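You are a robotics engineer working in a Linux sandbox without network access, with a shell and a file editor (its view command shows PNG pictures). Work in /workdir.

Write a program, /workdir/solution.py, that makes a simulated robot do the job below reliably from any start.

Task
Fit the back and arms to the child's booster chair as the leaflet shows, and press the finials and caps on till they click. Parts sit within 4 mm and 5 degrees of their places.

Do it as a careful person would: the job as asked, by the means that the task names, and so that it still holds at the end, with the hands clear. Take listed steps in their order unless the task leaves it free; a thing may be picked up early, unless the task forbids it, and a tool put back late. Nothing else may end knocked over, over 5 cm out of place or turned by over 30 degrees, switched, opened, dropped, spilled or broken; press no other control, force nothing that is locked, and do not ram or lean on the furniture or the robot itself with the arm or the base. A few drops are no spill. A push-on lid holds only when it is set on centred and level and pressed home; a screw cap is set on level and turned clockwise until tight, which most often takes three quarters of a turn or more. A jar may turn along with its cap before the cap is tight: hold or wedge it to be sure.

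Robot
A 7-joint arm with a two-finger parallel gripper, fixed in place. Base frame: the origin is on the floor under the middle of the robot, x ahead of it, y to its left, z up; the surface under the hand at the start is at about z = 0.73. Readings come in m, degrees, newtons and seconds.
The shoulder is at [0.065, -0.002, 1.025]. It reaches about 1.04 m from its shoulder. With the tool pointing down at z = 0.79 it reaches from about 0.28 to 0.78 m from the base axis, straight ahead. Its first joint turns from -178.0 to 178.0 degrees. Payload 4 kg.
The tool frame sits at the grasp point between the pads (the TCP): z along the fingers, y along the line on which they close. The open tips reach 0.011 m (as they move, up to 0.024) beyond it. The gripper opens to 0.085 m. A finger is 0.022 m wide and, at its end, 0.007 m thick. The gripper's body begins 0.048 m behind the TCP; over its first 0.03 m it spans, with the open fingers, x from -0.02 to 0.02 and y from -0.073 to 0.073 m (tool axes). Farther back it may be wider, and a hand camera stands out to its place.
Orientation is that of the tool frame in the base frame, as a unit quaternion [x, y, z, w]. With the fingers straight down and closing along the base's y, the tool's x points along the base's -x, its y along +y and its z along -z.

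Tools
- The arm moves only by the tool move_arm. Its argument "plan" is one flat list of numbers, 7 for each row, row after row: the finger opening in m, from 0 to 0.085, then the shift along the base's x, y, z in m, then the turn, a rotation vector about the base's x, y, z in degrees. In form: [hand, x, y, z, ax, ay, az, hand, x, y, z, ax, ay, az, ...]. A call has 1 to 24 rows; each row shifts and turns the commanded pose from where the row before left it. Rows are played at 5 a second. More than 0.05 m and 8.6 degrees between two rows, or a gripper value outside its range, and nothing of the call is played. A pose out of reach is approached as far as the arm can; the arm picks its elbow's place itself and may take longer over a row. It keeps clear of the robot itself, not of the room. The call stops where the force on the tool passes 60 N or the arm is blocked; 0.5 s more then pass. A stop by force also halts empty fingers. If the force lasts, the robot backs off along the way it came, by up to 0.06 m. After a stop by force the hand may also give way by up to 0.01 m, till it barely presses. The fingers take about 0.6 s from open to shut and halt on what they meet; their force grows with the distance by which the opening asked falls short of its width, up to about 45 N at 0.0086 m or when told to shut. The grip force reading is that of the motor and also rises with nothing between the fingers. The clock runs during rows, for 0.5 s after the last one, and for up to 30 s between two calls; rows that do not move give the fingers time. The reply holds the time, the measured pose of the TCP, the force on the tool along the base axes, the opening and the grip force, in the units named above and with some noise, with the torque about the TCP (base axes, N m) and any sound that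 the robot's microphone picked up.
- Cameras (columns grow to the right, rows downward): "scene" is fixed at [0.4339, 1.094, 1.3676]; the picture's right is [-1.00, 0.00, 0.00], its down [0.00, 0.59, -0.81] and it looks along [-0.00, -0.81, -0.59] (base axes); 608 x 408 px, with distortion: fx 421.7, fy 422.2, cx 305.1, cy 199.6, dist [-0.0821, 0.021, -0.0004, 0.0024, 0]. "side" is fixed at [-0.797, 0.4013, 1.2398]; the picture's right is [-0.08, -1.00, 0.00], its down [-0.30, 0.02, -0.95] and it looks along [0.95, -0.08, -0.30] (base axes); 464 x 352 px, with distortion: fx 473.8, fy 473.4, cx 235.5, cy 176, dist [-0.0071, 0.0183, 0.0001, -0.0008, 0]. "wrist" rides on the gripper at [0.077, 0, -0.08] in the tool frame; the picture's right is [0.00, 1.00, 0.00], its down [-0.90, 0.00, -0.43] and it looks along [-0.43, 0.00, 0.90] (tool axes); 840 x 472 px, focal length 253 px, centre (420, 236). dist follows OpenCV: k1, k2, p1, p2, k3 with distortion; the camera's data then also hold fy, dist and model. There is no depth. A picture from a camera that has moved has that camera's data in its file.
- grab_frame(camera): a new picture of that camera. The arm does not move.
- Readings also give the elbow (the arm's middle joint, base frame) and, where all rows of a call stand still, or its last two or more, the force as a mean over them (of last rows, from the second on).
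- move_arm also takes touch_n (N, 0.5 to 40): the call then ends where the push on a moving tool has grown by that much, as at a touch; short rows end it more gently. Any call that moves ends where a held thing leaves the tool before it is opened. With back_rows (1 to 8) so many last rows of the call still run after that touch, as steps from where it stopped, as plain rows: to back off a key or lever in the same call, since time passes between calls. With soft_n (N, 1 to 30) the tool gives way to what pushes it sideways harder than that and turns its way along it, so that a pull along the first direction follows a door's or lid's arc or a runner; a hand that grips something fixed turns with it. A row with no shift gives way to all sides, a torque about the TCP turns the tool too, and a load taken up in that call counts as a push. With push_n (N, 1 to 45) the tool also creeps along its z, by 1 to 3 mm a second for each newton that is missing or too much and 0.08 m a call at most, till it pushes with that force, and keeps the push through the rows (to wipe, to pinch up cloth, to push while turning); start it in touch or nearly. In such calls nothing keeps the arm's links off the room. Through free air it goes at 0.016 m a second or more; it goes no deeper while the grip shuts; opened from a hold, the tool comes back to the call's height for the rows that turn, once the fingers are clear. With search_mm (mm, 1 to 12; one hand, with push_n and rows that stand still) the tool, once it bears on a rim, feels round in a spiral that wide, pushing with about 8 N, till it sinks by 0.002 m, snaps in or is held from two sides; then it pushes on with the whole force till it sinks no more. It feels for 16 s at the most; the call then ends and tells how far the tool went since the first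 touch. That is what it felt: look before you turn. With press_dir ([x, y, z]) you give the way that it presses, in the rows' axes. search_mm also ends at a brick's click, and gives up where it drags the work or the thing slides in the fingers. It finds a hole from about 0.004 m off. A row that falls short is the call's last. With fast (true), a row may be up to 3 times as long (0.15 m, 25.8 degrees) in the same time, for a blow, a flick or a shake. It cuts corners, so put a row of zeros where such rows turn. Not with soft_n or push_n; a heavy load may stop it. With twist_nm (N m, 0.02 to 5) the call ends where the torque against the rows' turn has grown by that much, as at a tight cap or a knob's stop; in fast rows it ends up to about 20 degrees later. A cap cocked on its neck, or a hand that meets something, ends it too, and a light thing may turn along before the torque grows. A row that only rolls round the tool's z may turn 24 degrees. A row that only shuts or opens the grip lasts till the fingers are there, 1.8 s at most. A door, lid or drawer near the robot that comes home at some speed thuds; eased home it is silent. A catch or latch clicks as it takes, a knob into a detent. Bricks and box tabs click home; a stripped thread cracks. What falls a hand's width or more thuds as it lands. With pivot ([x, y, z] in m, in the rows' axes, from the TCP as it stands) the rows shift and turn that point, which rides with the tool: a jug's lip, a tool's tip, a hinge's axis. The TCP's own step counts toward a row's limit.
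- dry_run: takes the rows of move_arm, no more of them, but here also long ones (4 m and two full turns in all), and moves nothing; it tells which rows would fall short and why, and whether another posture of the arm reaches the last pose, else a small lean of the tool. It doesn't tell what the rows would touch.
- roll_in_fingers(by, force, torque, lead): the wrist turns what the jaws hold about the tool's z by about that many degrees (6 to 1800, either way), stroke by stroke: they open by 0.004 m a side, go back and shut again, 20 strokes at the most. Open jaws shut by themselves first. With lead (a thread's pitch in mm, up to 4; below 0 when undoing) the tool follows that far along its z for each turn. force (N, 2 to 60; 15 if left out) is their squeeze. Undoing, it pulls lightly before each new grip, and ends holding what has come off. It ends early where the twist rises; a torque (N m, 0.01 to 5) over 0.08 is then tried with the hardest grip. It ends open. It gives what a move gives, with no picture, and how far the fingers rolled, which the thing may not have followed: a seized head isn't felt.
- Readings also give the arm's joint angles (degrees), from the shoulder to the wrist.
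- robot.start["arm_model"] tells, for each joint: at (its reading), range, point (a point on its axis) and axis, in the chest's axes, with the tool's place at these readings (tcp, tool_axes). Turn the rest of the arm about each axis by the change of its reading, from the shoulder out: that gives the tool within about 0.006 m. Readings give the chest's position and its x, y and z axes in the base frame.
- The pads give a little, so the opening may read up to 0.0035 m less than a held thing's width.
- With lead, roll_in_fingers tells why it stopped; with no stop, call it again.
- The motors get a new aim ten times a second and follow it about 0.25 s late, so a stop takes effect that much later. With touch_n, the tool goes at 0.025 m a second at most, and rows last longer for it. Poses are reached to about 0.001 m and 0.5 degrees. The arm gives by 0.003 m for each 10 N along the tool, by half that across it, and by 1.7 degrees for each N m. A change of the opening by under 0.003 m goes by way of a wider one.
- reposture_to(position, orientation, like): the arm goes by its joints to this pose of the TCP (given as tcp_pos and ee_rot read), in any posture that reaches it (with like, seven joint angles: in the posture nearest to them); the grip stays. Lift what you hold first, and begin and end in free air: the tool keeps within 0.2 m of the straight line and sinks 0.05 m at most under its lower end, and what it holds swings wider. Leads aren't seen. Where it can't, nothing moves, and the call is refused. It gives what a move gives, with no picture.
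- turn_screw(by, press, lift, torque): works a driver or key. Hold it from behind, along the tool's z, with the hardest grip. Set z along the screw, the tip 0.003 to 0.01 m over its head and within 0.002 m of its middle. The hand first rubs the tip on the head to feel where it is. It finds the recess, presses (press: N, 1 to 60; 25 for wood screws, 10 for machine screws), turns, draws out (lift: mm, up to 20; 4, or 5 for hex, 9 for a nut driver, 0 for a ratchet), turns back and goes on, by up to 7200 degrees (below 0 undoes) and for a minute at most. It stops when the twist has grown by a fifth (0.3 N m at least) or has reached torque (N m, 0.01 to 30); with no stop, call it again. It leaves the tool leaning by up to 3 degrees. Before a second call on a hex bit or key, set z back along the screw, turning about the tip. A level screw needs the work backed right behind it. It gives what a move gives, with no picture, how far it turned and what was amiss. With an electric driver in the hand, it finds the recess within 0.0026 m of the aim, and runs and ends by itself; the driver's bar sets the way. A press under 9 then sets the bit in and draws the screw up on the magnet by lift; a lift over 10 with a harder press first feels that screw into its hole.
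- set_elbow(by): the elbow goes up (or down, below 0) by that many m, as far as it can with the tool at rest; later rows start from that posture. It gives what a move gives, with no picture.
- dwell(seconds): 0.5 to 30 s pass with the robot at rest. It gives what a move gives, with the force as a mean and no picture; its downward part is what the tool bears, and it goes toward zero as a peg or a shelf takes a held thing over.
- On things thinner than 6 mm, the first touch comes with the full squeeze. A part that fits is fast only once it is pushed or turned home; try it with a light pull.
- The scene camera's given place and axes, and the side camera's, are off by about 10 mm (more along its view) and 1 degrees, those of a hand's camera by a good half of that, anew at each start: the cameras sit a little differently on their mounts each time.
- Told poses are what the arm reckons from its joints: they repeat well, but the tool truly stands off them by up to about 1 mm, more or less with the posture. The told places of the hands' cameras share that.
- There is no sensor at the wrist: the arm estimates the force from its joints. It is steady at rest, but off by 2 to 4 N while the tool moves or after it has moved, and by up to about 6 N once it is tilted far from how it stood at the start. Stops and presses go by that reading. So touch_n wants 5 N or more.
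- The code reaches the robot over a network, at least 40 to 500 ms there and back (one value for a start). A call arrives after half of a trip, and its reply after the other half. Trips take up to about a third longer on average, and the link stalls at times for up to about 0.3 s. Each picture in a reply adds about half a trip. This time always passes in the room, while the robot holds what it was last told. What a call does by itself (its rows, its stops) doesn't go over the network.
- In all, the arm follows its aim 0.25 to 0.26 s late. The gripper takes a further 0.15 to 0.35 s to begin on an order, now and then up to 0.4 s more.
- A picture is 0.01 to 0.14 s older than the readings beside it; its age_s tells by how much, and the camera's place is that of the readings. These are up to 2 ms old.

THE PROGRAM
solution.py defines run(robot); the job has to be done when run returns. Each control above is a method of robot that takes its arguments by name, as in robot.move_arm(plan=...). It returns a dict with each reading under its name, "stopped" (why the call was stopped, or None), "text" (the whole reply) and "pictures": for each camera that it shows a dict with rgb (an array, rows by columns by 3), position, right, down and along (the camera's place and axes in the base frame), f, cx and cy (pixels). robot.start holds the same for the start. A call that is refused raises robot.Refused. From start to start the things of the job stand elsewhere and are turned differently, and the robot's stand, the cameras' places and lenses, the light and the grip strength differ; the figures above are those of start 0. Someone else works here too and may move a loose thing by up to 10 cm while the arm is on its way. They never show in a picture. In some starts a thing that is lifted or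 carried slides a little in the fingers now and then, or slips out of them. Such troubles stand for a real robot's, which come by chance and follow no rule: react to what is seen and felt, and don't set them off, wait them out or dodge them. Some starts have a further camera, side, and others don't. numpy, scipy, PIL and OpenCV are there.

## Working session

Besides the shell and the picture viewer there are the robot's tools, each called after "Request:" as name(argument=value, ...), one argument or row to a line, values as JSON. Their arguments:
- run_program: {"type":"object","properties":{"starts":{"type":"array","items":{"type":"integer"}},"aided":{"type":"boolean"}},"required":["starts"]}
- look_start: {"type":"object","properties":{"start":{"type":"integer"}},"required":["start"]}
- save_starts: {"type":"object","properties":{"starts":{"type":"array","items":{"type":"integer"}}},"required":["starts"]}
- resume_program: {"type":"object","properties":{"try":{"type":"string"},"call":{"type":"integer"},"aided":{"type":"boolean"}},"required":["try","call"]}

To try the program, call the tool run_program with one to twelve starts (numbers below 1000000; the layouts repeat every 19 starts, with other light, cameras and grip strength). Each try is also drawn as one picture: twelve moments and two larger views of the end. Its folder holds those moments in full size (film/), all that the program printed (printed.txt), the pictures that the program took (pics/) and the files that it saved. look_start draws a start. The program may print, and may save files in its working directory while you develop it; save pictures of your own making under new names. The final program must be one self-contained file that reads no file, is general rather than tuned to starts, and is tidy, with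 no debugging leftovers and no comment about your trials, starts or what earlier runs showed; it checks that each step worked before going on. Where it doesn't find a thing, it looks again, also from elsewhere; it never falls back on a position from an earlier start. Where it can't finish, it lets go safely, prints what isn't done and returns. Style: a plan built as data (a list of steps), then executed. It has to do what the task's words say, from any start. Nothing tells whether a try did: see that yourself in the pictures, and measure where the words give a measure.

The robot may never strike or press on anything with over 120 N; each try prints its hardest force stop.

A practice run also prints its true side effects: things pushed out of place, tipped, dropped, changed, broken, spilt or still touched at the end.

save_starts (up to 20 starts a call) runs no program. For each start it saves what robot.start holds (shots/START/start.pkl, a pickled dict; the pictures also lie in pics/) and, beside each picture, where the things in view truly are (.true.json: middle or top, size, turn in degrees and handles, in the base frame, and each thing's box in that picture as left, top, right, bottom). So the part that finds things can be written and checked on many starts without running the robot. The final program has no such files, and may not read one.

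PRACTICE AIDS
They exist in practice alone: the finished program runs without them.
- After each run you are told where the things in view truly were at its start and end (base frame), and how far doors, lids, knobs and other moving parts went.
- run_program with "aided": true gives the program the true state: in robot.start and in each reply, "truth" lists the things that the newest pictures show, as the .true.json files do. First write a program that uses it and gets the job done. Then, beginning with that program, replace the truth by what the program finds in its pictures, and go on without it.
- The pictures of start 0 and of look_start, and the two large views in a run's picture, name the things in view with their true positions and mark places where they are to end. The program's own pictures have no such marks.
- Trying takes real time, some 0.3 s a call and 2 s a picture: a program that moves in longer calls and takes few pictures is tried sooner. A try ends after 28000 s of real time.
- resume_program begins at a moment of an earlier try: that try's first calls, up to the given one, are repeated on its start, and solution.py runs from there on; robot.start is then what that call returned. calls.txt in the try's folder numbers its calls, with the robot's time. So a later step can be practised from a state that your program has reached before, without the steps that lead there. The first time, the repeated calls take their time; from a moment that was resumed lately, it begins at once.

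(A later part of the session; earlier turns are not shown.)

```bash
cd /workdir; cat src/d_view.py src/e_arm.py
```

```text
# --------------------------------------------------------------------------- pictures

class View:
    """A picture with its colours relative to the table's wood, and its camera; body is what hides a part of it, as balls."""

    def __init__(self, picture, mount=np.zeros(6), body=None):
        axes = np.column_stack([picture["right"], picture["down"], picture["along"]])
        self.told = Pose(picture["position"], Rotation.from_matrix(axes).as_matrix())
        self.pose = self.told.nudged(mount)
        self.focal = np.array([picture["f"], picture.get("fy", picture["f"])], float)
        self.middle = np.array([picture["cx"], picture["cy"]], float) - 0.5
        self.dist = np.array(picture["dist"], float) if "dist" in picture else None
        rgb = cv2.GaussianBlur(np.asarray(picture["rgb"], np.float32), (0, 0), 0.8)
        self.colour = rgb / self.wood(rgb[::4, ::4].reshape(-1, 3))
        self.slopes = [cv2.Sobel(np.log(self.colour + 0.15), cv2.CV_32F, *d, ksize=1) / 2 for d in ((1, 0), (0, 1))]
        self.free = np.ones(rgb.shape[:2], np.float32)
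        if body is not None:
            balls = body + [0, 0, 0, 0.001 if mount.any() else 0.005]
            balls = balls[np.linalg.norm(balls[:, :3] - self.pose.p, axis=1) > balls[:, 3] + 0.02]
            self.free = cv2.resize((self.depths(balls) > 1).astype(np.float32), rgb.shape[1::-1])

    @staticmethod
    def wood(colours):
        r, g, b = (colours + 4).T
        orange = (r > 50) & (r > 1.4 * b) & (r > 1.1 * g) & (r < 1.8 * g) & (g > 1.1 * b)
        return np.median(colours[orange] if orange.sum() > 50 else colours, axis=0).astype(np.float32) + 1

    def pixels(self, points):
        c = self.pose.local(points)
        xy = c[..., :2] / np.maximum(c[..., 2:], 1e-3)
        if self.dist is not None:
            k1, k2, p1, p2, k3 = self.dist
            x, y = xy[..., 0], xy[..., 1]
            r2 = np.minimum(x * x + y * y, 1.5)
            xy = xy * (1 + r2 * (k1 + r2 * (k2 + r2 * k3)))[..., None] + np.stack(
                [2 * p1 * x * y + p2 * (r2 + 2 * x * x), p1 * (r2 + 2 * y * y) + 2 * p2 * x * y], -1)
        return xy * self.focal + self.middle

    def rays(self, pixels):
        xy = (np.asarray(pixels, float) - self.middle) / self.focal
        return np.concatenate([xy, np.ones(xy.shape[:-1] + (1,))], -1) @ self.pose.R.T

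    def depths(self, balls):
        """For every fourth pixel, how far off the nearest of the balls is."""
        grid = np.stack(np.meshgrid(*[np.arange(1.5, n, 4) for n in self.free.shape[::-1]]), -1)
        to = (balls[:, :3] - self.pose.p).astype(np.float32)
        grazing = np.sqrt(np.maximum(dot(to, to) - balls[:, 3] ** 2, 1e-9)).astype(np.float32)
        return np.array([np.where(along > grazing, along, 9).min(1) for along in (row @ to.T for row in np.float32(unit(self.rays(grid))))])

    @staticmethod
    def sample(image, pixels, outside=cv2.BORDER_CONSTANT):
        flat = np.clip(pixels, -1e4, 1e4).reshape(-1, 2).astype(np.float32)
        grid = np.concatenate([flat, np.zeros((512 - len(flat) % 512, 2), np.float32)]).reshape(-1, 512, 2)
        values = cv2.remap(image, grid, None, cv2.INTER_LINEAR, borderMode=outside)
        return values.reshape((-1,) + image.shape[2:])[:len(flat)].reshape(pixels.shape[:-1] + image.shape[2:])

    def shows(self, pixels):
        return self.sample(self.free, pixels) > 0.99

    def colours(self, points, depths=None):
        """The log colours of these places; NaN where they are out of sight, or farther off than depths."""
        pixels = self.pixels(points)
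        shown = self.shows(pixels)
        if depths is not None:
            shown &= norm(points - self.pose.p) < self.sample(depths, (pixels - 1.5) / 4)
        return np.where(shown[..., None], np.log((self.sample(self.colour, pixels) + 0.15) / 1.15), np.nan)

    def outline(self, kind, pose, hidden, floor):
        """The points of a part's outline that are in sight, with their normals, tints and pixels."""
        points, normals, tints = kind.edges(pose.local(self.pose.p))
        points, normals = pose(points), normals @ pose.R.T
        pixels = self.pixels(points)
        keep = np.zeros(len(points), bool)
        keep[np.unique(np.round(pixels / 2), axis=0, return_index=True)[1]] = True
        keep &= self.shows(pixels) & (points[:, 2] > floor)
        if hidden is not None and len(hidden):
            keep &= ~behind(hidden, self.pose.p, points)
        return points[keep], normals[keep], tints[keep], pixels[keep]

    def fall(self, places, normals, tints, shade):
        """How fast the tint falls off outward at places beside each outline point; by shade, any edge counts too."""
        (right, down), (x, y) = (self.sample(slope, places) for slope in self.slopes), unit((normals @ self.pose.R)[:, :2]).T[..., None, None]
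        over, along = right * x + down * y, right * y - down * x
        fall = np.maximum(-dot(over, tints[:, None]), 0) + shade * np.maximum(abs(over @ LIGHT) - abs(along @ LIGHT), 0)
        return fall * self.shows(places)

    def rate(self, kind, pose, others, hidden, shade):
        """For other poses close to this one, how clear an edge lies under each outline point (0 to 1)."""
        points, normals, tints, _ = self.outline(kind, pose, hidden, 0.0)
        moved = np.einsum("oij,pj->poi", others.R, pose.local(points)) + others.p
        return np.clip(self.fall(self.pixels(moved), normals, tints, shade) / 0.07, 0, 1)

    def match(self, kind, pose, reach, hidden, floor, shade):
        """Looks across the outline of a part for its edges.

        Gives for each outline point in sight its place, the pixels that it moves for a step along each
        base axis, the pixels to the edge found, how clear that edge is (0 to 1) and the pixels searched."""
        points, normals, tints, pixels = self.outline(kind, pose, hidden, floor)
        across = (normals @ self.pose.R)[:, :2]
        scale = self.focal[0] / self.pose.local(points)[:, 2] / np.maximum(norm(across), 0.2)
        span, steps = np.clip(reach * scale, 2.0, 20.0), np.linspace(-1, 1, 33)
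        fall = self.fall(pixels[:, None] + unit(across)[:, None] * np.outer(span, steps)[..., None], normals, tints, shade)
        peak = (fall[:, 1:-1] >= fall[:, :-2]) & (fall[:, 1:-1] > fall[:, 2:])
        best = (np.minimum(fall[:, 1:-1], 0.25) * peak * (1 - 0.6 * steps[1:-1] ** 2)).argmax(1)
        a, b, c = (fall[np.arange(len(fall)), best + i] for i in range(3))
        offset = (steps[best + 1] + np.clip((c - a) / np.maximum(4 * b - 2 * a - 2 * c, 1e-6), -0.5, 0.5) / 16) * span
        clear = np.clip((b - 0.02) / 0.05, 0, 1) * peak[np.arange(len(fall)), best]
        return points, normals * scale[:, None], offset, clear, span


class Fit:
    """The pose at which a part's outline lies on the edges in some views.

    doubt is how far the guess may be off along and about the axes of frame (m, degrees), by default
    the part's own; with mount, the camera's place on the hand is put right as well."""

    def __init__(self, kind, guess, views, doubt, reach=0.006, hidden=None, floor=0.0, mount=None, frame=None, shade=0.0):
        self.pose, self.frame, self.mount = guess, frame or guess, mount
        place = self.frame.inverse() * guess
        doubt = np.r_[doubt, np.zeros(6) if mount is None else [0.006] * 3 + [0.7] * 3]
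        moved = np.r_[np.zeros(6), np.zeros(6) if mount is None else mount]
        for reach in (*np.geomspace(reach, 0.0012, 5), 0.0012):
            found = [self.rows(kind, view, reach, hidden, floor, shade) for view in views]
            rows, offset, clear, span = (np.concatenate(column) for column in zip(*found))
            upright = np.minimum(abs(rows[:, :3] @ self.frame.R[2]) * MM, 1.0) ** 2
            rows, prior = rows * doubt, moved / np.where(doubt > 0, doubt, 1)
            step, left = np.zeros(12), offset
            for width in (1.0, 0.5, 0.3, 0.25):
                weight = clear / (1 + (left / (width * span)) ** 2) ** 2
                info = rows.T @ (rows * weight[:, None]) + np.eye(12)
                step = np.linalg.solve(info, rows.T @ (weight * offset) - prior)
                left = offset - rows @ step
            moved = moved + step * doubt
            self.frame = self.frame.nudged(step[:6] * doubt[:6])
            self.pose = self.frame * place
            if mount is not None:
                self.mount = moved[6:]
                for view in views:
                    view.pose = view.told.nudged(self.mount)
        self.count, found = len(left), clear * (abs(left) < np.maximum(0.5 * span, 1.0))
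        self.support = found.sum() / max(self.count, 20)
        self.ends = found @ upright / (upright.sum() + 2)
        self.spread = np.sqrt(np.diag(np.linalg.inv(info)))[:6] * doubt[:6]

    def rows(self, kind, view, *how):
        points, push, *rest = view.match(kind, self.pose, *how)
        rows = [np.hstack([push @ frame.R, np.radians(np.cross(points - frame.p, push)) @ frame.R]) * sign
                for frame, sign in ((self.frame, 1), (view.pose, -1))]
        return np.hstack(rows), *rest


class Chart:
    """What some views show on level planes, on a square grid; hidden are the balls that they cannot see through."""

    def __init__(self, views, middle, half, cell, hidden=None):
        self.views, self.cell, self.corner, self.layers = views, cell, np.asarray(middle[:2], float) - half, {}
        self.depths = [None if hidden is None else cv2.erode(view.depths(hidden), np.ones((2, 2))) for view in views]
        steps = np.arange(int(2 * half / cell) + 1) * cell
        self.xy = np.stack(np.meshgrid(steps, steps), -1) + self.corner

    def points(self, z):
        return np.dstack([self.xy, np.full(self.xy.shape[:2], z)])

    def read(self, grid, points):
        return View.sample(grid, (points[..., :2] - self.corner) / self.cell, cv2.BORDER_REPLICATE)

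    def stack(self, points):
        return np.array([view.colours(points, depths) for view, depths in zip(self.views, self.depths)], np.float32)

    def layer(self, z):
        """The median over the views; the table's colour where none shows anything."""
        key = round(z / 0.004)
        if key not in self.layers:
            stack = np.sort(self.stack(self.points(z)), axis=0)
            count = np.isfinite(stack).sum(0, keepdims=True)
            middle = sum(np.take_along_axis(stack, np.maximum(i, 0), 0)[0] for i in ((count - 1) // 2, count // 2)) / 2
            self.layers[key] = np.nan_to_num(middle)
        return self.layers[key]

    def search(self, signs, period, z, allowed=True, most=4):
        """The level poses at height z where the signs show best, as (score up to 1, pose)."""
        pad = int(max(norm(outer[:2]) for _, outer, _ in signs) / self.cell) + 2
        size, planes = len(self.xy), {}

        def shifted(point, tint, R):
            key = (round(point[2] / 0.004), *tint)
            if key not in planes:
                planes[key] = np.pad(self.layer(z + point[2]) @ tint.astype(np.float32), pad, "edge")
            x, y = pad + np.round((R @ point)[:2] / self.cell).astype(int)
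            return planes[key][y:y + size, x:x + size]

        best, yaws = np.zeros((size, size), np.float32), np.zeros((size, size))
        for yaw in np.arange(0, max(period, 1), 4.0):
            R = turn([0, 0, yaw])
            score = sum(np.clip(shifted(a, tint, R) - shifted(b, tint, R), -0.5, 1) for a, b, tint in signs) / len(signs)
            yaws[score > best] = yaw
            best = np.maximum(best, score)
        best, found = best * allowed, []
        while len(found) < most and best.max() > 0.3:
            at = np.unravel_index(cv2.GaussianBlur(best, (3, 3), 0).argmax(), best.shape)
            found.append((float(best[at]), Pose.flat(at_height(self.xy[at], z), yaws[at])))
            best[np.linalg.norm(self.xy - self.xy[at], axis=-1) < 0.02] = 0
        return found

    def climb(self, signs, pose):
        """The pose near this one, level or sloping, at which the signs of a long thing show best, as (score, pose)."""
        inner, outer, tints = map(np.array, zip(*signs))
        points, random = np.pad([inner, outer], ((0, 0), (0, 0), (0, 1))).reshape(-1, 4), np.random.default_rng(0)
        least = np.array([0.0015, 0.0006, 0.001, 0, 0.6, 0.4])
        steps = random.normal(size=(400, 6)) * least * [16, 8, 10, 0, 20, 10]
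        for _ in range(7):
            poses = pose * Pose(steps[:, :3], Rotation.from_rotvec(steps[:, 3:], degrees=True).as_matrix())
            inside, outside = np.split(self.stack(poses.carry(points)[..., :3]), 2, axis=2)
            scores = np.nan_to_num(np.tanh(dot(inside - outside, tints)), nan=0.25).mean((0, 2))
            order = np.argsort(-scores)[:20]
            best = steps[order]
            steps = best.mean(0) + random.normal(size=(150, 20)) @ (best - best.mean(0)) / 4 + random.normal(size=(150, 6)) * least
        return scores[order[0]], poses[order[0]]


# --------------------------------------------------------------------------- the arm

class Kinematics:
    """The arm as shoulder, elbow and wrist, with the elbow straight up."""

    def __init__(self, start):
        model = start["arm_model"]
        points = np.array(model["point"]) + start["chest position"]
        self.shoulder = at_height(points[0], points[1][2])
        self.upper = norm(points[3] - points[1])
        self.fore = norm(points[5] - points[3])
        self.tool = norm(np.array(model["tcp"]) + start["chest position"] - points[5])

    def outward(self, p):
        return bearing(p - self.shoulder)

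    def polar(self, pose):
        """A tool pose as bearing and radius from the shoulder, height, yaw from that bearing, pitch and roll."""
        yaw, roll, pitch = Rotation.from_matrix(pose.R @ DOWN).as_euler("ZXY", degrees=True)
        out = self.outward(pose.p)
        return np.array([out, apart(pose.p, self.shoulder), pose.p[2], wrap(yaw - out), -pitch, -roll])

    def pose(self, polar):
        out, radius, z, yaw, pitch, roll = np.array(polar, float).T
        place = at_height(self.shoulder, 0) + radius[..., None] * heading(out)
        return Pose(place, hand(out + yaw, pitch, roll)).raised(z)

    def wrist(self, pose):
        return pose.p - self.tool * pose.R[..., 2] - self.shoulder

    def joints(self, pose):
        z, w, a, b = pose.R[..., 2], self.wrist(pose), self.upper, self.fore
        bend = np.arccos(np.clip((dot(w, w) - a * a - b * b) / (2 * a * b), -1, 1))
        lift = np.arctan2(norm(w[..., :2]), w[..., 2]) - np.arctan2(b * np.sin(bend), a + b * np.cos(bend))
        out, left, slope = heading(bearing(w)), heading(bearing(w) + 90), (lift + bend)[..., None]
        along, under = np.sin(slope) * out + np.cos(slope) * UP, np.cos(slope) * out - np.sin(slope) * UP
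        swivel = np.arctan2(-dot(z, left), dot(z, under))
        hinge = np.cos(swivel)[..., None] * left + np.sin(swivel)[..., None] * under
        spin = np.arctan2(dot(pose.R[..., 0], hinge), -dot(pose.R[..., 1], hinge))
        tilt = np.arccos(np.clip(dot(z, along), -1, 1))
        return np.array([bearing(w), *np.degrees([lift, 0 * lift, bend, swivel, tilt, spin])])

    def slack(self, pose):
        """How far the pose is from the nearest limit: 1 or more is easy, under 0 is not to be tried."""
        q, spare = self.joints(pose), self.upper + self.fore - 0.008 - norm(self.wrist(pose))
        return np.min([spare / 0.03, (138 - q[3]) / 10, (q[5] - 12) / 12, (112 - q[5]) / 8,
                       (100 - abs(q[4])) / 30, (174 - abs(q[6])) / 15], axis=0)


class Arm:
    """Straight moves of the tool, with the commanded pose (aim) kept in step with the robot's."""

    def __init__(self, robot):
        self.robot, self.kin, self.reply = robot, Kinematics(robot.start), robot.start
        self.aim, self.opening, self.clicks, self.held_by = self.pose, min(self.gap, 0.085), 0, None

    @property
    def pose(self):
        return Pose(self.reply["tcp_pos"], Rotation.from_quat(self.reply["ee_rot"]).as_matrix())

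    @property
    def force(self):
        return np.array(self.reply.get("mean force", self.reply["force"]), float)

    @property
    def gap(self):
        return self.reply["finger_gap"]

    def play(self, rows, **options):
        """Plays rows of (shift, turn); gives why it stopped early, or None."""
        for i in range(0, len(rows), 24):
            plan = [float(v) for row in rows[i:i + 24] for v in (self.opening, *row)]
            self.reply = self.robot.move_arm(plan=plan, **options)
            self.clicks += any(line.startswith("heard") and ("snap" in line or "click" in line) for line in self.reply["text"].splitlines())
            stop = self.reply["stopped"] or next((key for key in self.reply if key.startswith("out of reach")), None)
            if stop:
                self.aim = self.pose
            if self.held_by and self.gap < 0.003:
                self.held_by = None
                raise Slipped("the part slipped out of the fingers")
            if stop:
                return stop
        return None

    def rows_through(self, poses, step, swing):
        rows = []
        for pose in poses:
            shift, rotation = pose.p - self.aim.p, turn_between(self.aim.R, pose.R)
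            count = int(max(1, np.ceil(norm(shift) / step), np.ceil(norm(rotation) / swing)))
            rows += [np.r_[shift, rotation] / count] * count
            self.aim = pose
        return rows

    def move(self, *poses, step=0.049):
        stop = self.play(self.rows_through(poses, step, 8.5))
        if stop:
            raise Trouble(f"a move ended early ({stop})")

    def feel(self, *poses, newtons=8.0, step=0.004):
        """Moves slowly through the poses; True if it touched something on the way."""
        return self.play(self.rows_through(poses, step, 2.0), touch_n=newtons) is not None

    def grip(self, opening):
        self.opening, self.held_by = float(opening), None
        self.play([np.zeros(6)])

    def picture(self, camera="wrist"):
        return self.robot.grab_frame(camera=camera)["pictures"][camera]

    def raise_elbow(self):
        """Brings the elbow back up if it has wandered to one side."""
        left = heading(bearing(self.kin.wrist(self.pose)) + 90)
        if abs((self.reply["elbow"] - self.kin.shoulder) @ left) > 0.08:
            self.reply = self.robot.set_elbow(by=0.15)
            self.aim = self.pose

    def face(self, outward):
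        """Draws the hand in, swings it to that side and only there unwinds the joints."""
        now = self.kin.polar(self.aim)
        self.move(self.kin.pose([now[0], 0.33, 1.07, *now[3:]]))
        self.raise_elbow()
        self.move(*self.kin.pose([[now[0] + a, 0.33, 1.07, *now[3:]] for a in np.linspace(0, wrap(outward - now[0]), 6)]))
        pose = self.kin.pose([outward, 0.33, 1.07, 0, 0, 0])
        self.reply = self.robot.reposture_to(position=pose.p.tolist(), like=self.kin.joints(pose).tolist(),
                                             orientation=Rotation.from_matrix(pose.R).as_quat().tolist())
        self.aim = self.pose if self.reply["stopped"] else pose
```

```bash
cd /workdir; cat src/f_world.py
```

```text
# --------------------------------------------------------------------------- what is where

SLIDE = np.array([0.006, 0.006, 0, 0, 0, 3.0])
SETTLED = np.array([0.004, 0.004, 0.0007, 0.15, 0.15, 2.0])
LEANING = np.array([0.0003, 0.0003, 0.0005, 1.0, 1.0, 0])
SEATED = np.array([0.002, 0.002, 0.001, 1.5, 1.5, 1.5])
FALLEN = np.array([0.004, 0.004, 0.003, 3.0, 3.0, 3.0])
ROLLED = np.array([0.004, 0.004, 0.0007, 0, 0, 15.0])


class Thing:
    """A part; one that sits in or on a host moves with it. An unsure one is to be looked at closely."""

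    def __init__(self, kind, pose, host=None):
        self.kind, self.fitted, self.unsure = kind, False, False
        self.put(pose, host)

    def put(self, pose, host=None):
        self.host, self.place = host, host.pose.inverse() * pose if host else pose

    @property
    def pose(self):
        return self.host.pose * self.place if self.host else self.place

    @property
    def balls(self):
        return self.pose.carry(self.kind.balls)

    @property
    def middle(self):
        return self.pose(self.kind.middle)

    def bounds(self, margin=0.0):
        balls = self.balls
        return (balls[:, :3] - balls[:, 3:]).min(0) - margin, (balls[:, :3] + balls[:, 3:]).max(0) + margin

    def distance(self, points):
        return self.kind.distance(self.pose.local(points))


class Assembly:
    """A host with the parts that stand on it, as one shape in its axes; of the loose pegs in the rack, only the feet."""

    def __init__(self, host, parts):
        self.members, self.found = [(host.kind, Pose())] + [(part.kind, part.place) for part in parts], {}
        self.height = 0.04 if host.kind is RACK else np.inf

    def edges(self, eye):
        key = next((seen for seen in self.found if norm(eye - seen) < 0.02), tuple(eye))
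        if key not in self.found:
            found = []
            for kind, place in self.members:
                points, normals, tints = kind.edges(place.local(eye))
                others = [at.carry(other.balls) for other, at in self.members[1:] if at is not place] + [np.zeros((0, 4))]
                points = place(points)
                keep = ~behind(np.vstack(others), eye, points) & ((not kind.grips) | (points[:, 2] > 0.002)) & (points[:, 2] < self.height)
                found.append((points[keep], normals[keep] @ place.R.T, tints[keep]))
            self.found[key] = [np.vstack(column) for column in zip(*found)]
        return self.found[key]


def disc(radius):
    return cv2.getStructuringElement(cv2.MORPH_ELLIPSE, (2 * radius + 1,) * 2)


class Ground:
    """The table: its edges, the low clutter on it, and what stands in the way beyond the work."""

    def __init__(self, views, things, shoulder):
        seat = things[0].pose.p
        self.chart = chart = Chart(views, seat, 0.7, 0.004)
        stack, middle = chart.stack(chart.points(TABLE)), chart.layer(TABLE + 0.01)
        known = np.min([t.distance(chart.points(TABLE + 0.005)) for t in things], axis=0)
        pale, offset = np.where(stack.mean(-1) > -0.9, stack @ PALE, np.inf).min(0), chart.xy - seat[:2]
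        seen = np.isfinite(pale)
        pale = np.clip(pale - np.median(pale[seen & (norm(offset) < 0.25)]), 0, 0.3) * (known > 0.02)

        def border(angle, cells):
            """The sharpest end of the wood across this direction, as (sharpness, angle, distance)."""
            bins = np.clip(offset[cells] @ heading(angle)[:2] / chart.cell + 0.5, 0, 170).astype(int)
            profile = np.bincount(bins, pale[cells], 171) / (np.bincount(bins, minlength=171) + 5)
            step = np.correlate(profile, np.array([-1, -1, -1, -3, -3, -3, 3, 3, 3, 1, 1, 1]) / 12)[20:]
            return step.max(), angle, (step.argmax() + 25.5) * chart.cell

        near = seen & (norm(offset) < 0.5)
        _, facing, depth = max(border(bearing(shoulder - seat) + a, near) for a in np.arange(-50, 50, 1.0))
        inland, walled = depth - offset @ heading(facing)[:2], np.full(pale.shape, 1.0)
        strip = seen & (inland > 0.01) & (inland < 0.4)
        for side in (-90, 90):
            _, angle, length = border(facing + side, strip)
            within = length - offset @ heading(angle)[:2]
            if (pale[strip & (within < -0.01)] > 0.1).mean() > 0.85:
                walled = np.minimum(walled, within)
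        on_table, shade = (inland > 0.01) & (walled > 0.01) & (known > 0.012), middle.mean(-1)
        dark = shade - cv2.medianBlur(np.uint8(np.clip(100 * shade + 128, 0, 255)), 75) / 100 + 1.28 < -0.3
        clutter = self.patches(on_table & dark & (abs(middle @ RED - 0.17) < 0.12) & (pale < 0.29), 2, 0.012) & (known > 0.022)
        foreign = self.patches(on_table & seen & (pale > 0.17) & (shade > -0.5) & (inland > 0.1) & ~clutter, 6, 0.008)
        out = chart.xy - shoulder[:2]
        radius, sector, begins = norm(out), (bearing(out) + 180).astype(int), np.full(361, np.inf)
        np.minimum.at(begins, sector[foreign], radius[foreign])
        self.clutter, self.wall = self.signed(clutter), np.minimum(walled, self.signed(radius >= begins[sector])).astype(np.float32)
        self.edge = np.minimum(inland, self.wall).astype(np.float32)

    def patches(self, cells, spur, area):
        """The large patches that these cells form, with gaps filled in and specks and spurs left out."""
        cells, filled = cells.astype(np.uint8), np.zeros(cells.shape, np.uint8)
        for operation, radius in ((cv2.MORPH_OPEN, 1), (cv2.MORPH_CLOSE, 7), (cv2.MORPH_OPEN, spur)):
            cells = cv2.morphologyEx(cells, operation, disc(radius))
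        for contour in cv2.findContours(cells, cv2.RETR_EXTERNAL, cv2.CHAIN_APPROX_SIMPLE)[0]:
            if cv2.contourArea(contour) * self.chart.cell ** 2 > area:
                cv2.fillPoly(filled, [contour], 1)
        return filled > 0

    def signed(self, cells):
        """Distance to these cells, below zero within them."""
        outside, inside = (cv2.distanceTransform(m.astype(np.uint8), cv2.DIST_L2, 5) for m in (~cells, cells))
        return (np.minimum(outside, 250) - inside - np.sign(outside - inside) / 2) * np.float32(self.chart.cell)

    def distance(self, points):
        wall, clutter = (self.chart.read(grid, points) for grid in (self.wall, self.clutter))
        height = points[..., 2] - TABLE
        return np.min([wall + 0.012, height, np.hypot(np.maximum(clutter, 0), np.maximum(height - 0.02, 0))], axis=0)

    def inland(self, points):
        """How far these places are from the table's edge and from clutter."""
        return np.minimum(self.chart.read(self.edge, points), self.chart.read(self.clutter, points))


class World:
    """What is known of the table and the things on it; while it is tidy, all parts lie as they were laid out."""

    def __init__(self):
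        self.forget()

    def forget(self):
        self.things, self.mount, self.tidy = [], np.zeros(6), True
        self.seat = self.rack = self.ground = None

    def all(self, kind):
        return [t for t in self.things if t.kind is kind]

    def guests(self, host):
        return [t for t in self.things if t.host is host]

    def spare(self, kind=None):
        """The parts that are still to be fitted."""
        return [t for t in self.things if t.kind.grips and not t.fitted and kind in (None, t.kind)]

    def standing_at(self, pose):
        return next((t for t in self.things if t.kind.grips and norm(t.pose.p - pose.p) < 0.008), None)

    @contextmanager
    def imagining(self, things):
        self.things += things
        try:
            yield
        finally:
            self.things = [t for t in self.things if t not in things]

    def gaps(self, balls, gaps, ignoring):
        points = balls[..., :3]
        for thing in self.things:
            if thing not in ignoring:
                low, high = thing.bounds(0.09)
                near = ((points > low) & (points < high)).all(-1)
                gaps[near] = np.minimum(gaps[near], thing.distance(points[near]))
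        return np.minimum((gaps - balls[..., 3]).min(-1), 0.04)

    def clearance(self, balls, ignoring=()):
        """The least gap between the balls (last axis but one) and anything else."""
        return self.gaps(balls, self.ground.distance(balls[..., :3]), ignoring)

    def room(self, balls, ignoring=()):
        """The same for balls that lie on the table, with its edge counted in."""
        return self.gaps(balls, self.ground.inland(balls[..., :3]), ignoring)

    def floor(self, points):
        """The height of the table, the rack or the seat under these places."""
        heights = np.full(points.shape[:-1], TABLE)
        for thing, slab in ((self.rack, RACK.solids[0]), (self.seat, PLANK), (self.seat, CUSHION)):
            over = (abs(thing.pose.local(points) - slab.middle)[..., :2] < slab.half[:2] + 0.002).all(-1)
            heights[over] = thing.pose.p[2] + slab.middle[2] + slab.half[2] + 0.001
        return heights

    def hiders(self, *ignoring):
        return np.vstack([t.balls for t in self.things if t not in ignoring] + [np.zeros((0, 4))])

    def fit(self, thing, views, doubt=None, reach=0.006, shade=None):
        """Unless told otherwise, a loose thing may have slid, and one that stands in a hole may lean."""
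        kind, pose = thing.kind, thing.pose
        doubt = (LEANING if thing.host else SLIDE) if doubt is None else doubt
        shade = 0.5 * (kind in PEGS and thing.host is not self.rack) if shade is None else shade
        spins, sunk = not (kind.round and abs(pose.R[2, 2]) > 0.7), kind in PEGS and thing.host is not None
        return Fit(kind, pose, views, doubt * np.r_[np.ones(5), spins], reach, self.hiders(thing, thing.host),
                   pose.p[2] + 0.002 if sunk else 0.0, frame=pose if thing.host else Pose(thing.middle), shade=shade)

    def fit_host(self, host, views, doubt=SLIDE, reach=0.005, ignoring=()):
        """The pose of the seat or the rack, by the parts on it as well."""
        parts = [t for t in self.guests(host) if t not in ignoring]
        return Fit(Assembly(host, parts), host.pose, views, doubt, reach, self.hiders(host, *parts))

    def find_seat(self, chart):
        fits = []
        for _, cushion in chart.search(*SEAT.rests[0][:2], SEAT_TOP, most=2):
            for quarter in range(4):
                guess = cushion.nudged([0, 0, 0, 0, 0, 90 * quarter]).nudged([0, 0.018, 0, 0, 0, 0])
                fits.append(Fit(SEAT, guess, chart.views, 2 * SLIDE, 0.012, mount=None if self.mount.any() else self.mount))
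                for view in chart.views:
                    view.pose = view.told.nudged(self.mount)
        best = max(fits, key=lambda fit: fit.support, default=None)
        if best is None or best.support < 0.5:
            return False
        if self.seat is None:
            self.seat = Thing(SEAT, best.pose)
            self.things.append(self.seat)
        self.seat.put(best.pose)
        return True

    def calibrate(self, views):
        """Puts the wrist camera's place right, so that all views agree on the seat."""
        for reach in (0.015, 0.005):
            fit = Fit(SEAT, self.seat.pose, views, 2 * SLIDE, reach, mount=self.mount)
            self.mount = fit.mount
            self.seat.put(fit.pose)
        return fit.support > 0.6

    def find_rack(self, chart):
        """Finds the rack by its holes and the pegs that still stand in them."""
        if self.rack is None:
            self.rack = Thing(RACK, Pose())
            self.things += [self.rack] + [Thing(kind, place, self.rack) for kind, place in RACK_HOLES]
        before, fits = self.rack.pose, []
        signs = rack_signs([self.standing_at(before * place) for _, place in RACK_HOLES])
        for _, guess in [(0, before)] + chart.search(signs, 360, RACK_TOP, self.seat.distance(chart.points(RACK_TOP)) > 0.03, 3):
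            self.rack.put(guess)
            fits.append(self.fit_host(self.rack, chart.views, reach=0.008))
        best = max(fits, key=lambda fit: (fit.support - 0.35) * fit.count)
        self.rack.put(best.pose if best.support > 0.35 else before)
        return best.support > 0.35

    def settle(self, thing, views):
        """Slides a loose thing, or leans one that stands in a hole, to where the views show it best; gives the score."""
        kind, pose, steps = thing.kind, thing.pose, np.linspace(-1, 1, 15)
        x, y, yaw = (v.ravel() for v in np.meshgrid(steps, steps, (0,) if thing.host or kind in KNOBS else (-3, -1.5, 0, 1.5, 3)))
        if thing.host:
            moves, pivot = Pose(np.zeros((len(x), 3)), hand(0, 4.5 * x, 4.5 * y) @ DOWN), Pose(pose.p - 0.01 * UP)
        else:
            moves, pivot = Pose.flat(np.column_stack([x, y, 0 * x]) * 0.014, yaw), Pose(thing.middle)
        poses, hidden = pivot * moves * (pivot.inverse() * pose), self.hiders(thing, thing.host)
        clear = np.vstack([view.rate(kind, pose, poses, hidden, 0.0) for view in views])
        scores = clear.sum(0) / (len(clear) + 20)
        thing.put(poses[scores.argmax()], thing.host)
        return scores.max()

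    def vacant(self, points, gap):
        return (np.min([t.distance(points) for t in self.things], axis=0) > gap) & (self.ground.chart.read(self.ground.edge, points) > -0.02)

    def free_holes(self, kind, exact=False):
        """The places in the rack and on the seat that would take a part of this kind, as (host, pose)."""
        takers = [kind] if exact or kind not in PEGS else PEGS if kind is SPINDLE else [BACK_POST, ARM_POST]
        places = [(host, host.pose * place) for host, holes in ((self.rack, RACK_HOLES), (self.seat, CHAIR))
                  for other, place in holes if other in takers]
        return [(host, pose) for host, pose in places if not self.standing_at(pose)]

    def find_loose(self, kind, chart):
        """One more part of this kind that lies on the table as it should; None if there is none."""
        places, rest = chart.points(TABLE + 0.012), kind.rests[0]
        allowed = self.vacant(places, 0.008) & (self.ground.inland(places) > -0.012)
        things = [Thing(kind, pose) for _, guess in chart.search(rest.signs, rest.period, TABLE, allowed, 16 if kind in KNOBS else 8)
                  for pose in rest.ways(guess)]
        things.sort(key=lambda thing: -self.settle(thing, chart.views))
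        best = max((self.fit(thing, chart.views, reach=0.003) for thing in things[:3]), key=lambda fit: fit.support, default=None)
        return Thing(kind, best.pose) if best and best.support > 0.68 else None

    def knob_landings(self, kind, rest, chart):
        """Where the chart may show a knob that rests so, on the table, the rack or the seat."""
        found = []
        for z in (TABLE, RACK_TOP, SEAT_TOP, CUSHION_TOP):
            places = chart.points(z + 0.01)
            allowed = self.vacant(places, 0.003) & (abs(self.floor(places) - z) < 0.005) & (self.ground.inland(places) > -0.012)
            found += [Thing(kind, pose * rest.pose) for _, pose in chart.search(rest.signs, 0, z, allowed, 10)]
        found.sort(key=lambda thing: -self.settle(thing, chart.views))
        return [Thing(kind, way) for thing in found[:3] for way in rest.ways(thing.pose * rest.pose.inverse())]

    def landings(self, kind, rest, chart):
        """Where the chart may show a long part that rests so, at any height and slope."""
        found, best = [], []
        for z in np.linspace(TABLE, CUSHION_TOP, 6):
            places = chart.points(z + 0.01)
            found += [chart.climb(rest.signs, pose) for _, pose in chart.search(rest.signs, rest.period, z, self.vacant(places, 0.0), 4)]
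        for _, pose in sorted(found, key=lambda f: -f[0]):
            if self.vacant((pose * rest.pose)(kind.balls[:, :3]), 0.0).mean() > 0.7 and all(norm(pose.p - b.p) > 0.015 for b in best):
                best.append(pose)
        things = [Thing(kind, way) for pose in best[:5] for way in rest.ways(pose)]
        things.sort(key=lambda thing: -self.settle(thing, chart.views))
        return things[:4] + [self.slid(thing, chart.views) for thing in things[:4]]

    def slid(self, thing, views):
        """A long thing like this one, at the place along its length where its ends show best."""
        pose = self.fit(thing, views, FALLEN, 0.004, 0.5).pose
        way, hidden = pose.R[:, 2 if thing.kind.round else 0], self.hiders()
        poses = [pose.shifted(way * length) for length in np.arange(-0.1, 0.1, 0.005)]
        clear = [np.concatenate([view.match(thing.kind, pose, 0.002, hidden, 0.0, 0.0)[3] for view in views]) for pose in poses]
        return Thing(thing.kind, poses[np.argmax([(found - 0.45).sum() for found in clear])])

    def find_fallen(self, kind, views, middle, half):
        """One more part of this kind near the middle, however it has come to rest; None if there is none."""
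        chart = Chart(views, middle, half, 0.004, self.hiders() * [1, 1, 1, 0.9])
        things = [Thing(kind, pose, host) for host, pose in self.free_holes(kind) if apart(pose.p, middle) < half]
        for thing in things:
            self.settle(thing, chart.views)
        for rest in kind.rests:
            things += (self.knob_landings if kind in KNOBS else self.landings)(kind, rest, chart)
        fits = [self.fit(thing, chart.views, None if thing.host else ROLLED if kind in KNOBS else FALLEN, 0.004, 0.5) for thing in things]
        self.debug = list(zip(things, fits))
        fit, thing = max(zip(fits, things), key=lambda f: (f[0].support - 0.55) * f[0].count, default=(None, None))
        if fit is None or fit.support < 0.58:
            return None
        thing.put(fit.pose, thing.host)
        thing.unsure = True
        return thing

    def missing(self):
        kinds = [kind for kind, _ in CHAIR]
        return [kind for kind in (RAIL, ARMREST, FINIAL, CAP, *PEGS) for _ in range(kinds.count(kind) - len(self.all(kind)))]

    def take_stock(self, views):
        """Checks all that may have moved against these views, and looks for the parts that are missing."""
        chart = Chart(views, self.seat.pose.p, 0.52, 0.004)
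        fit = self.fit(self.seat, views, 2 * SLIDE, 0.008)
        if fit.support > 0.6:
            self.seat.put(fit.pose)
        elif not self.find_seat(chart):
            raise Trouble("the seat was not found")
        self.find_rack(chart)
        for thing in self.spare():
            if thing.host in (None, self.rack, self.seat):
                self.settle(thing, views)
                fit = self.fit(thing, views, reach=0.003)
                thing.put(fit.pose, thing.host)
                if fit.support < (0.35 if thing.host else 0.6) and fit.count > 30:
                    self.things.remove(thing)
        for kind in self.missing():
            thing = self.find_loose(kind, chart) if self.tidy and kind not in PEGS else None
            self.things += filter(None, [thing or self.find_fallen(kind, views, self.seat.pose.p, 0.52)])
```

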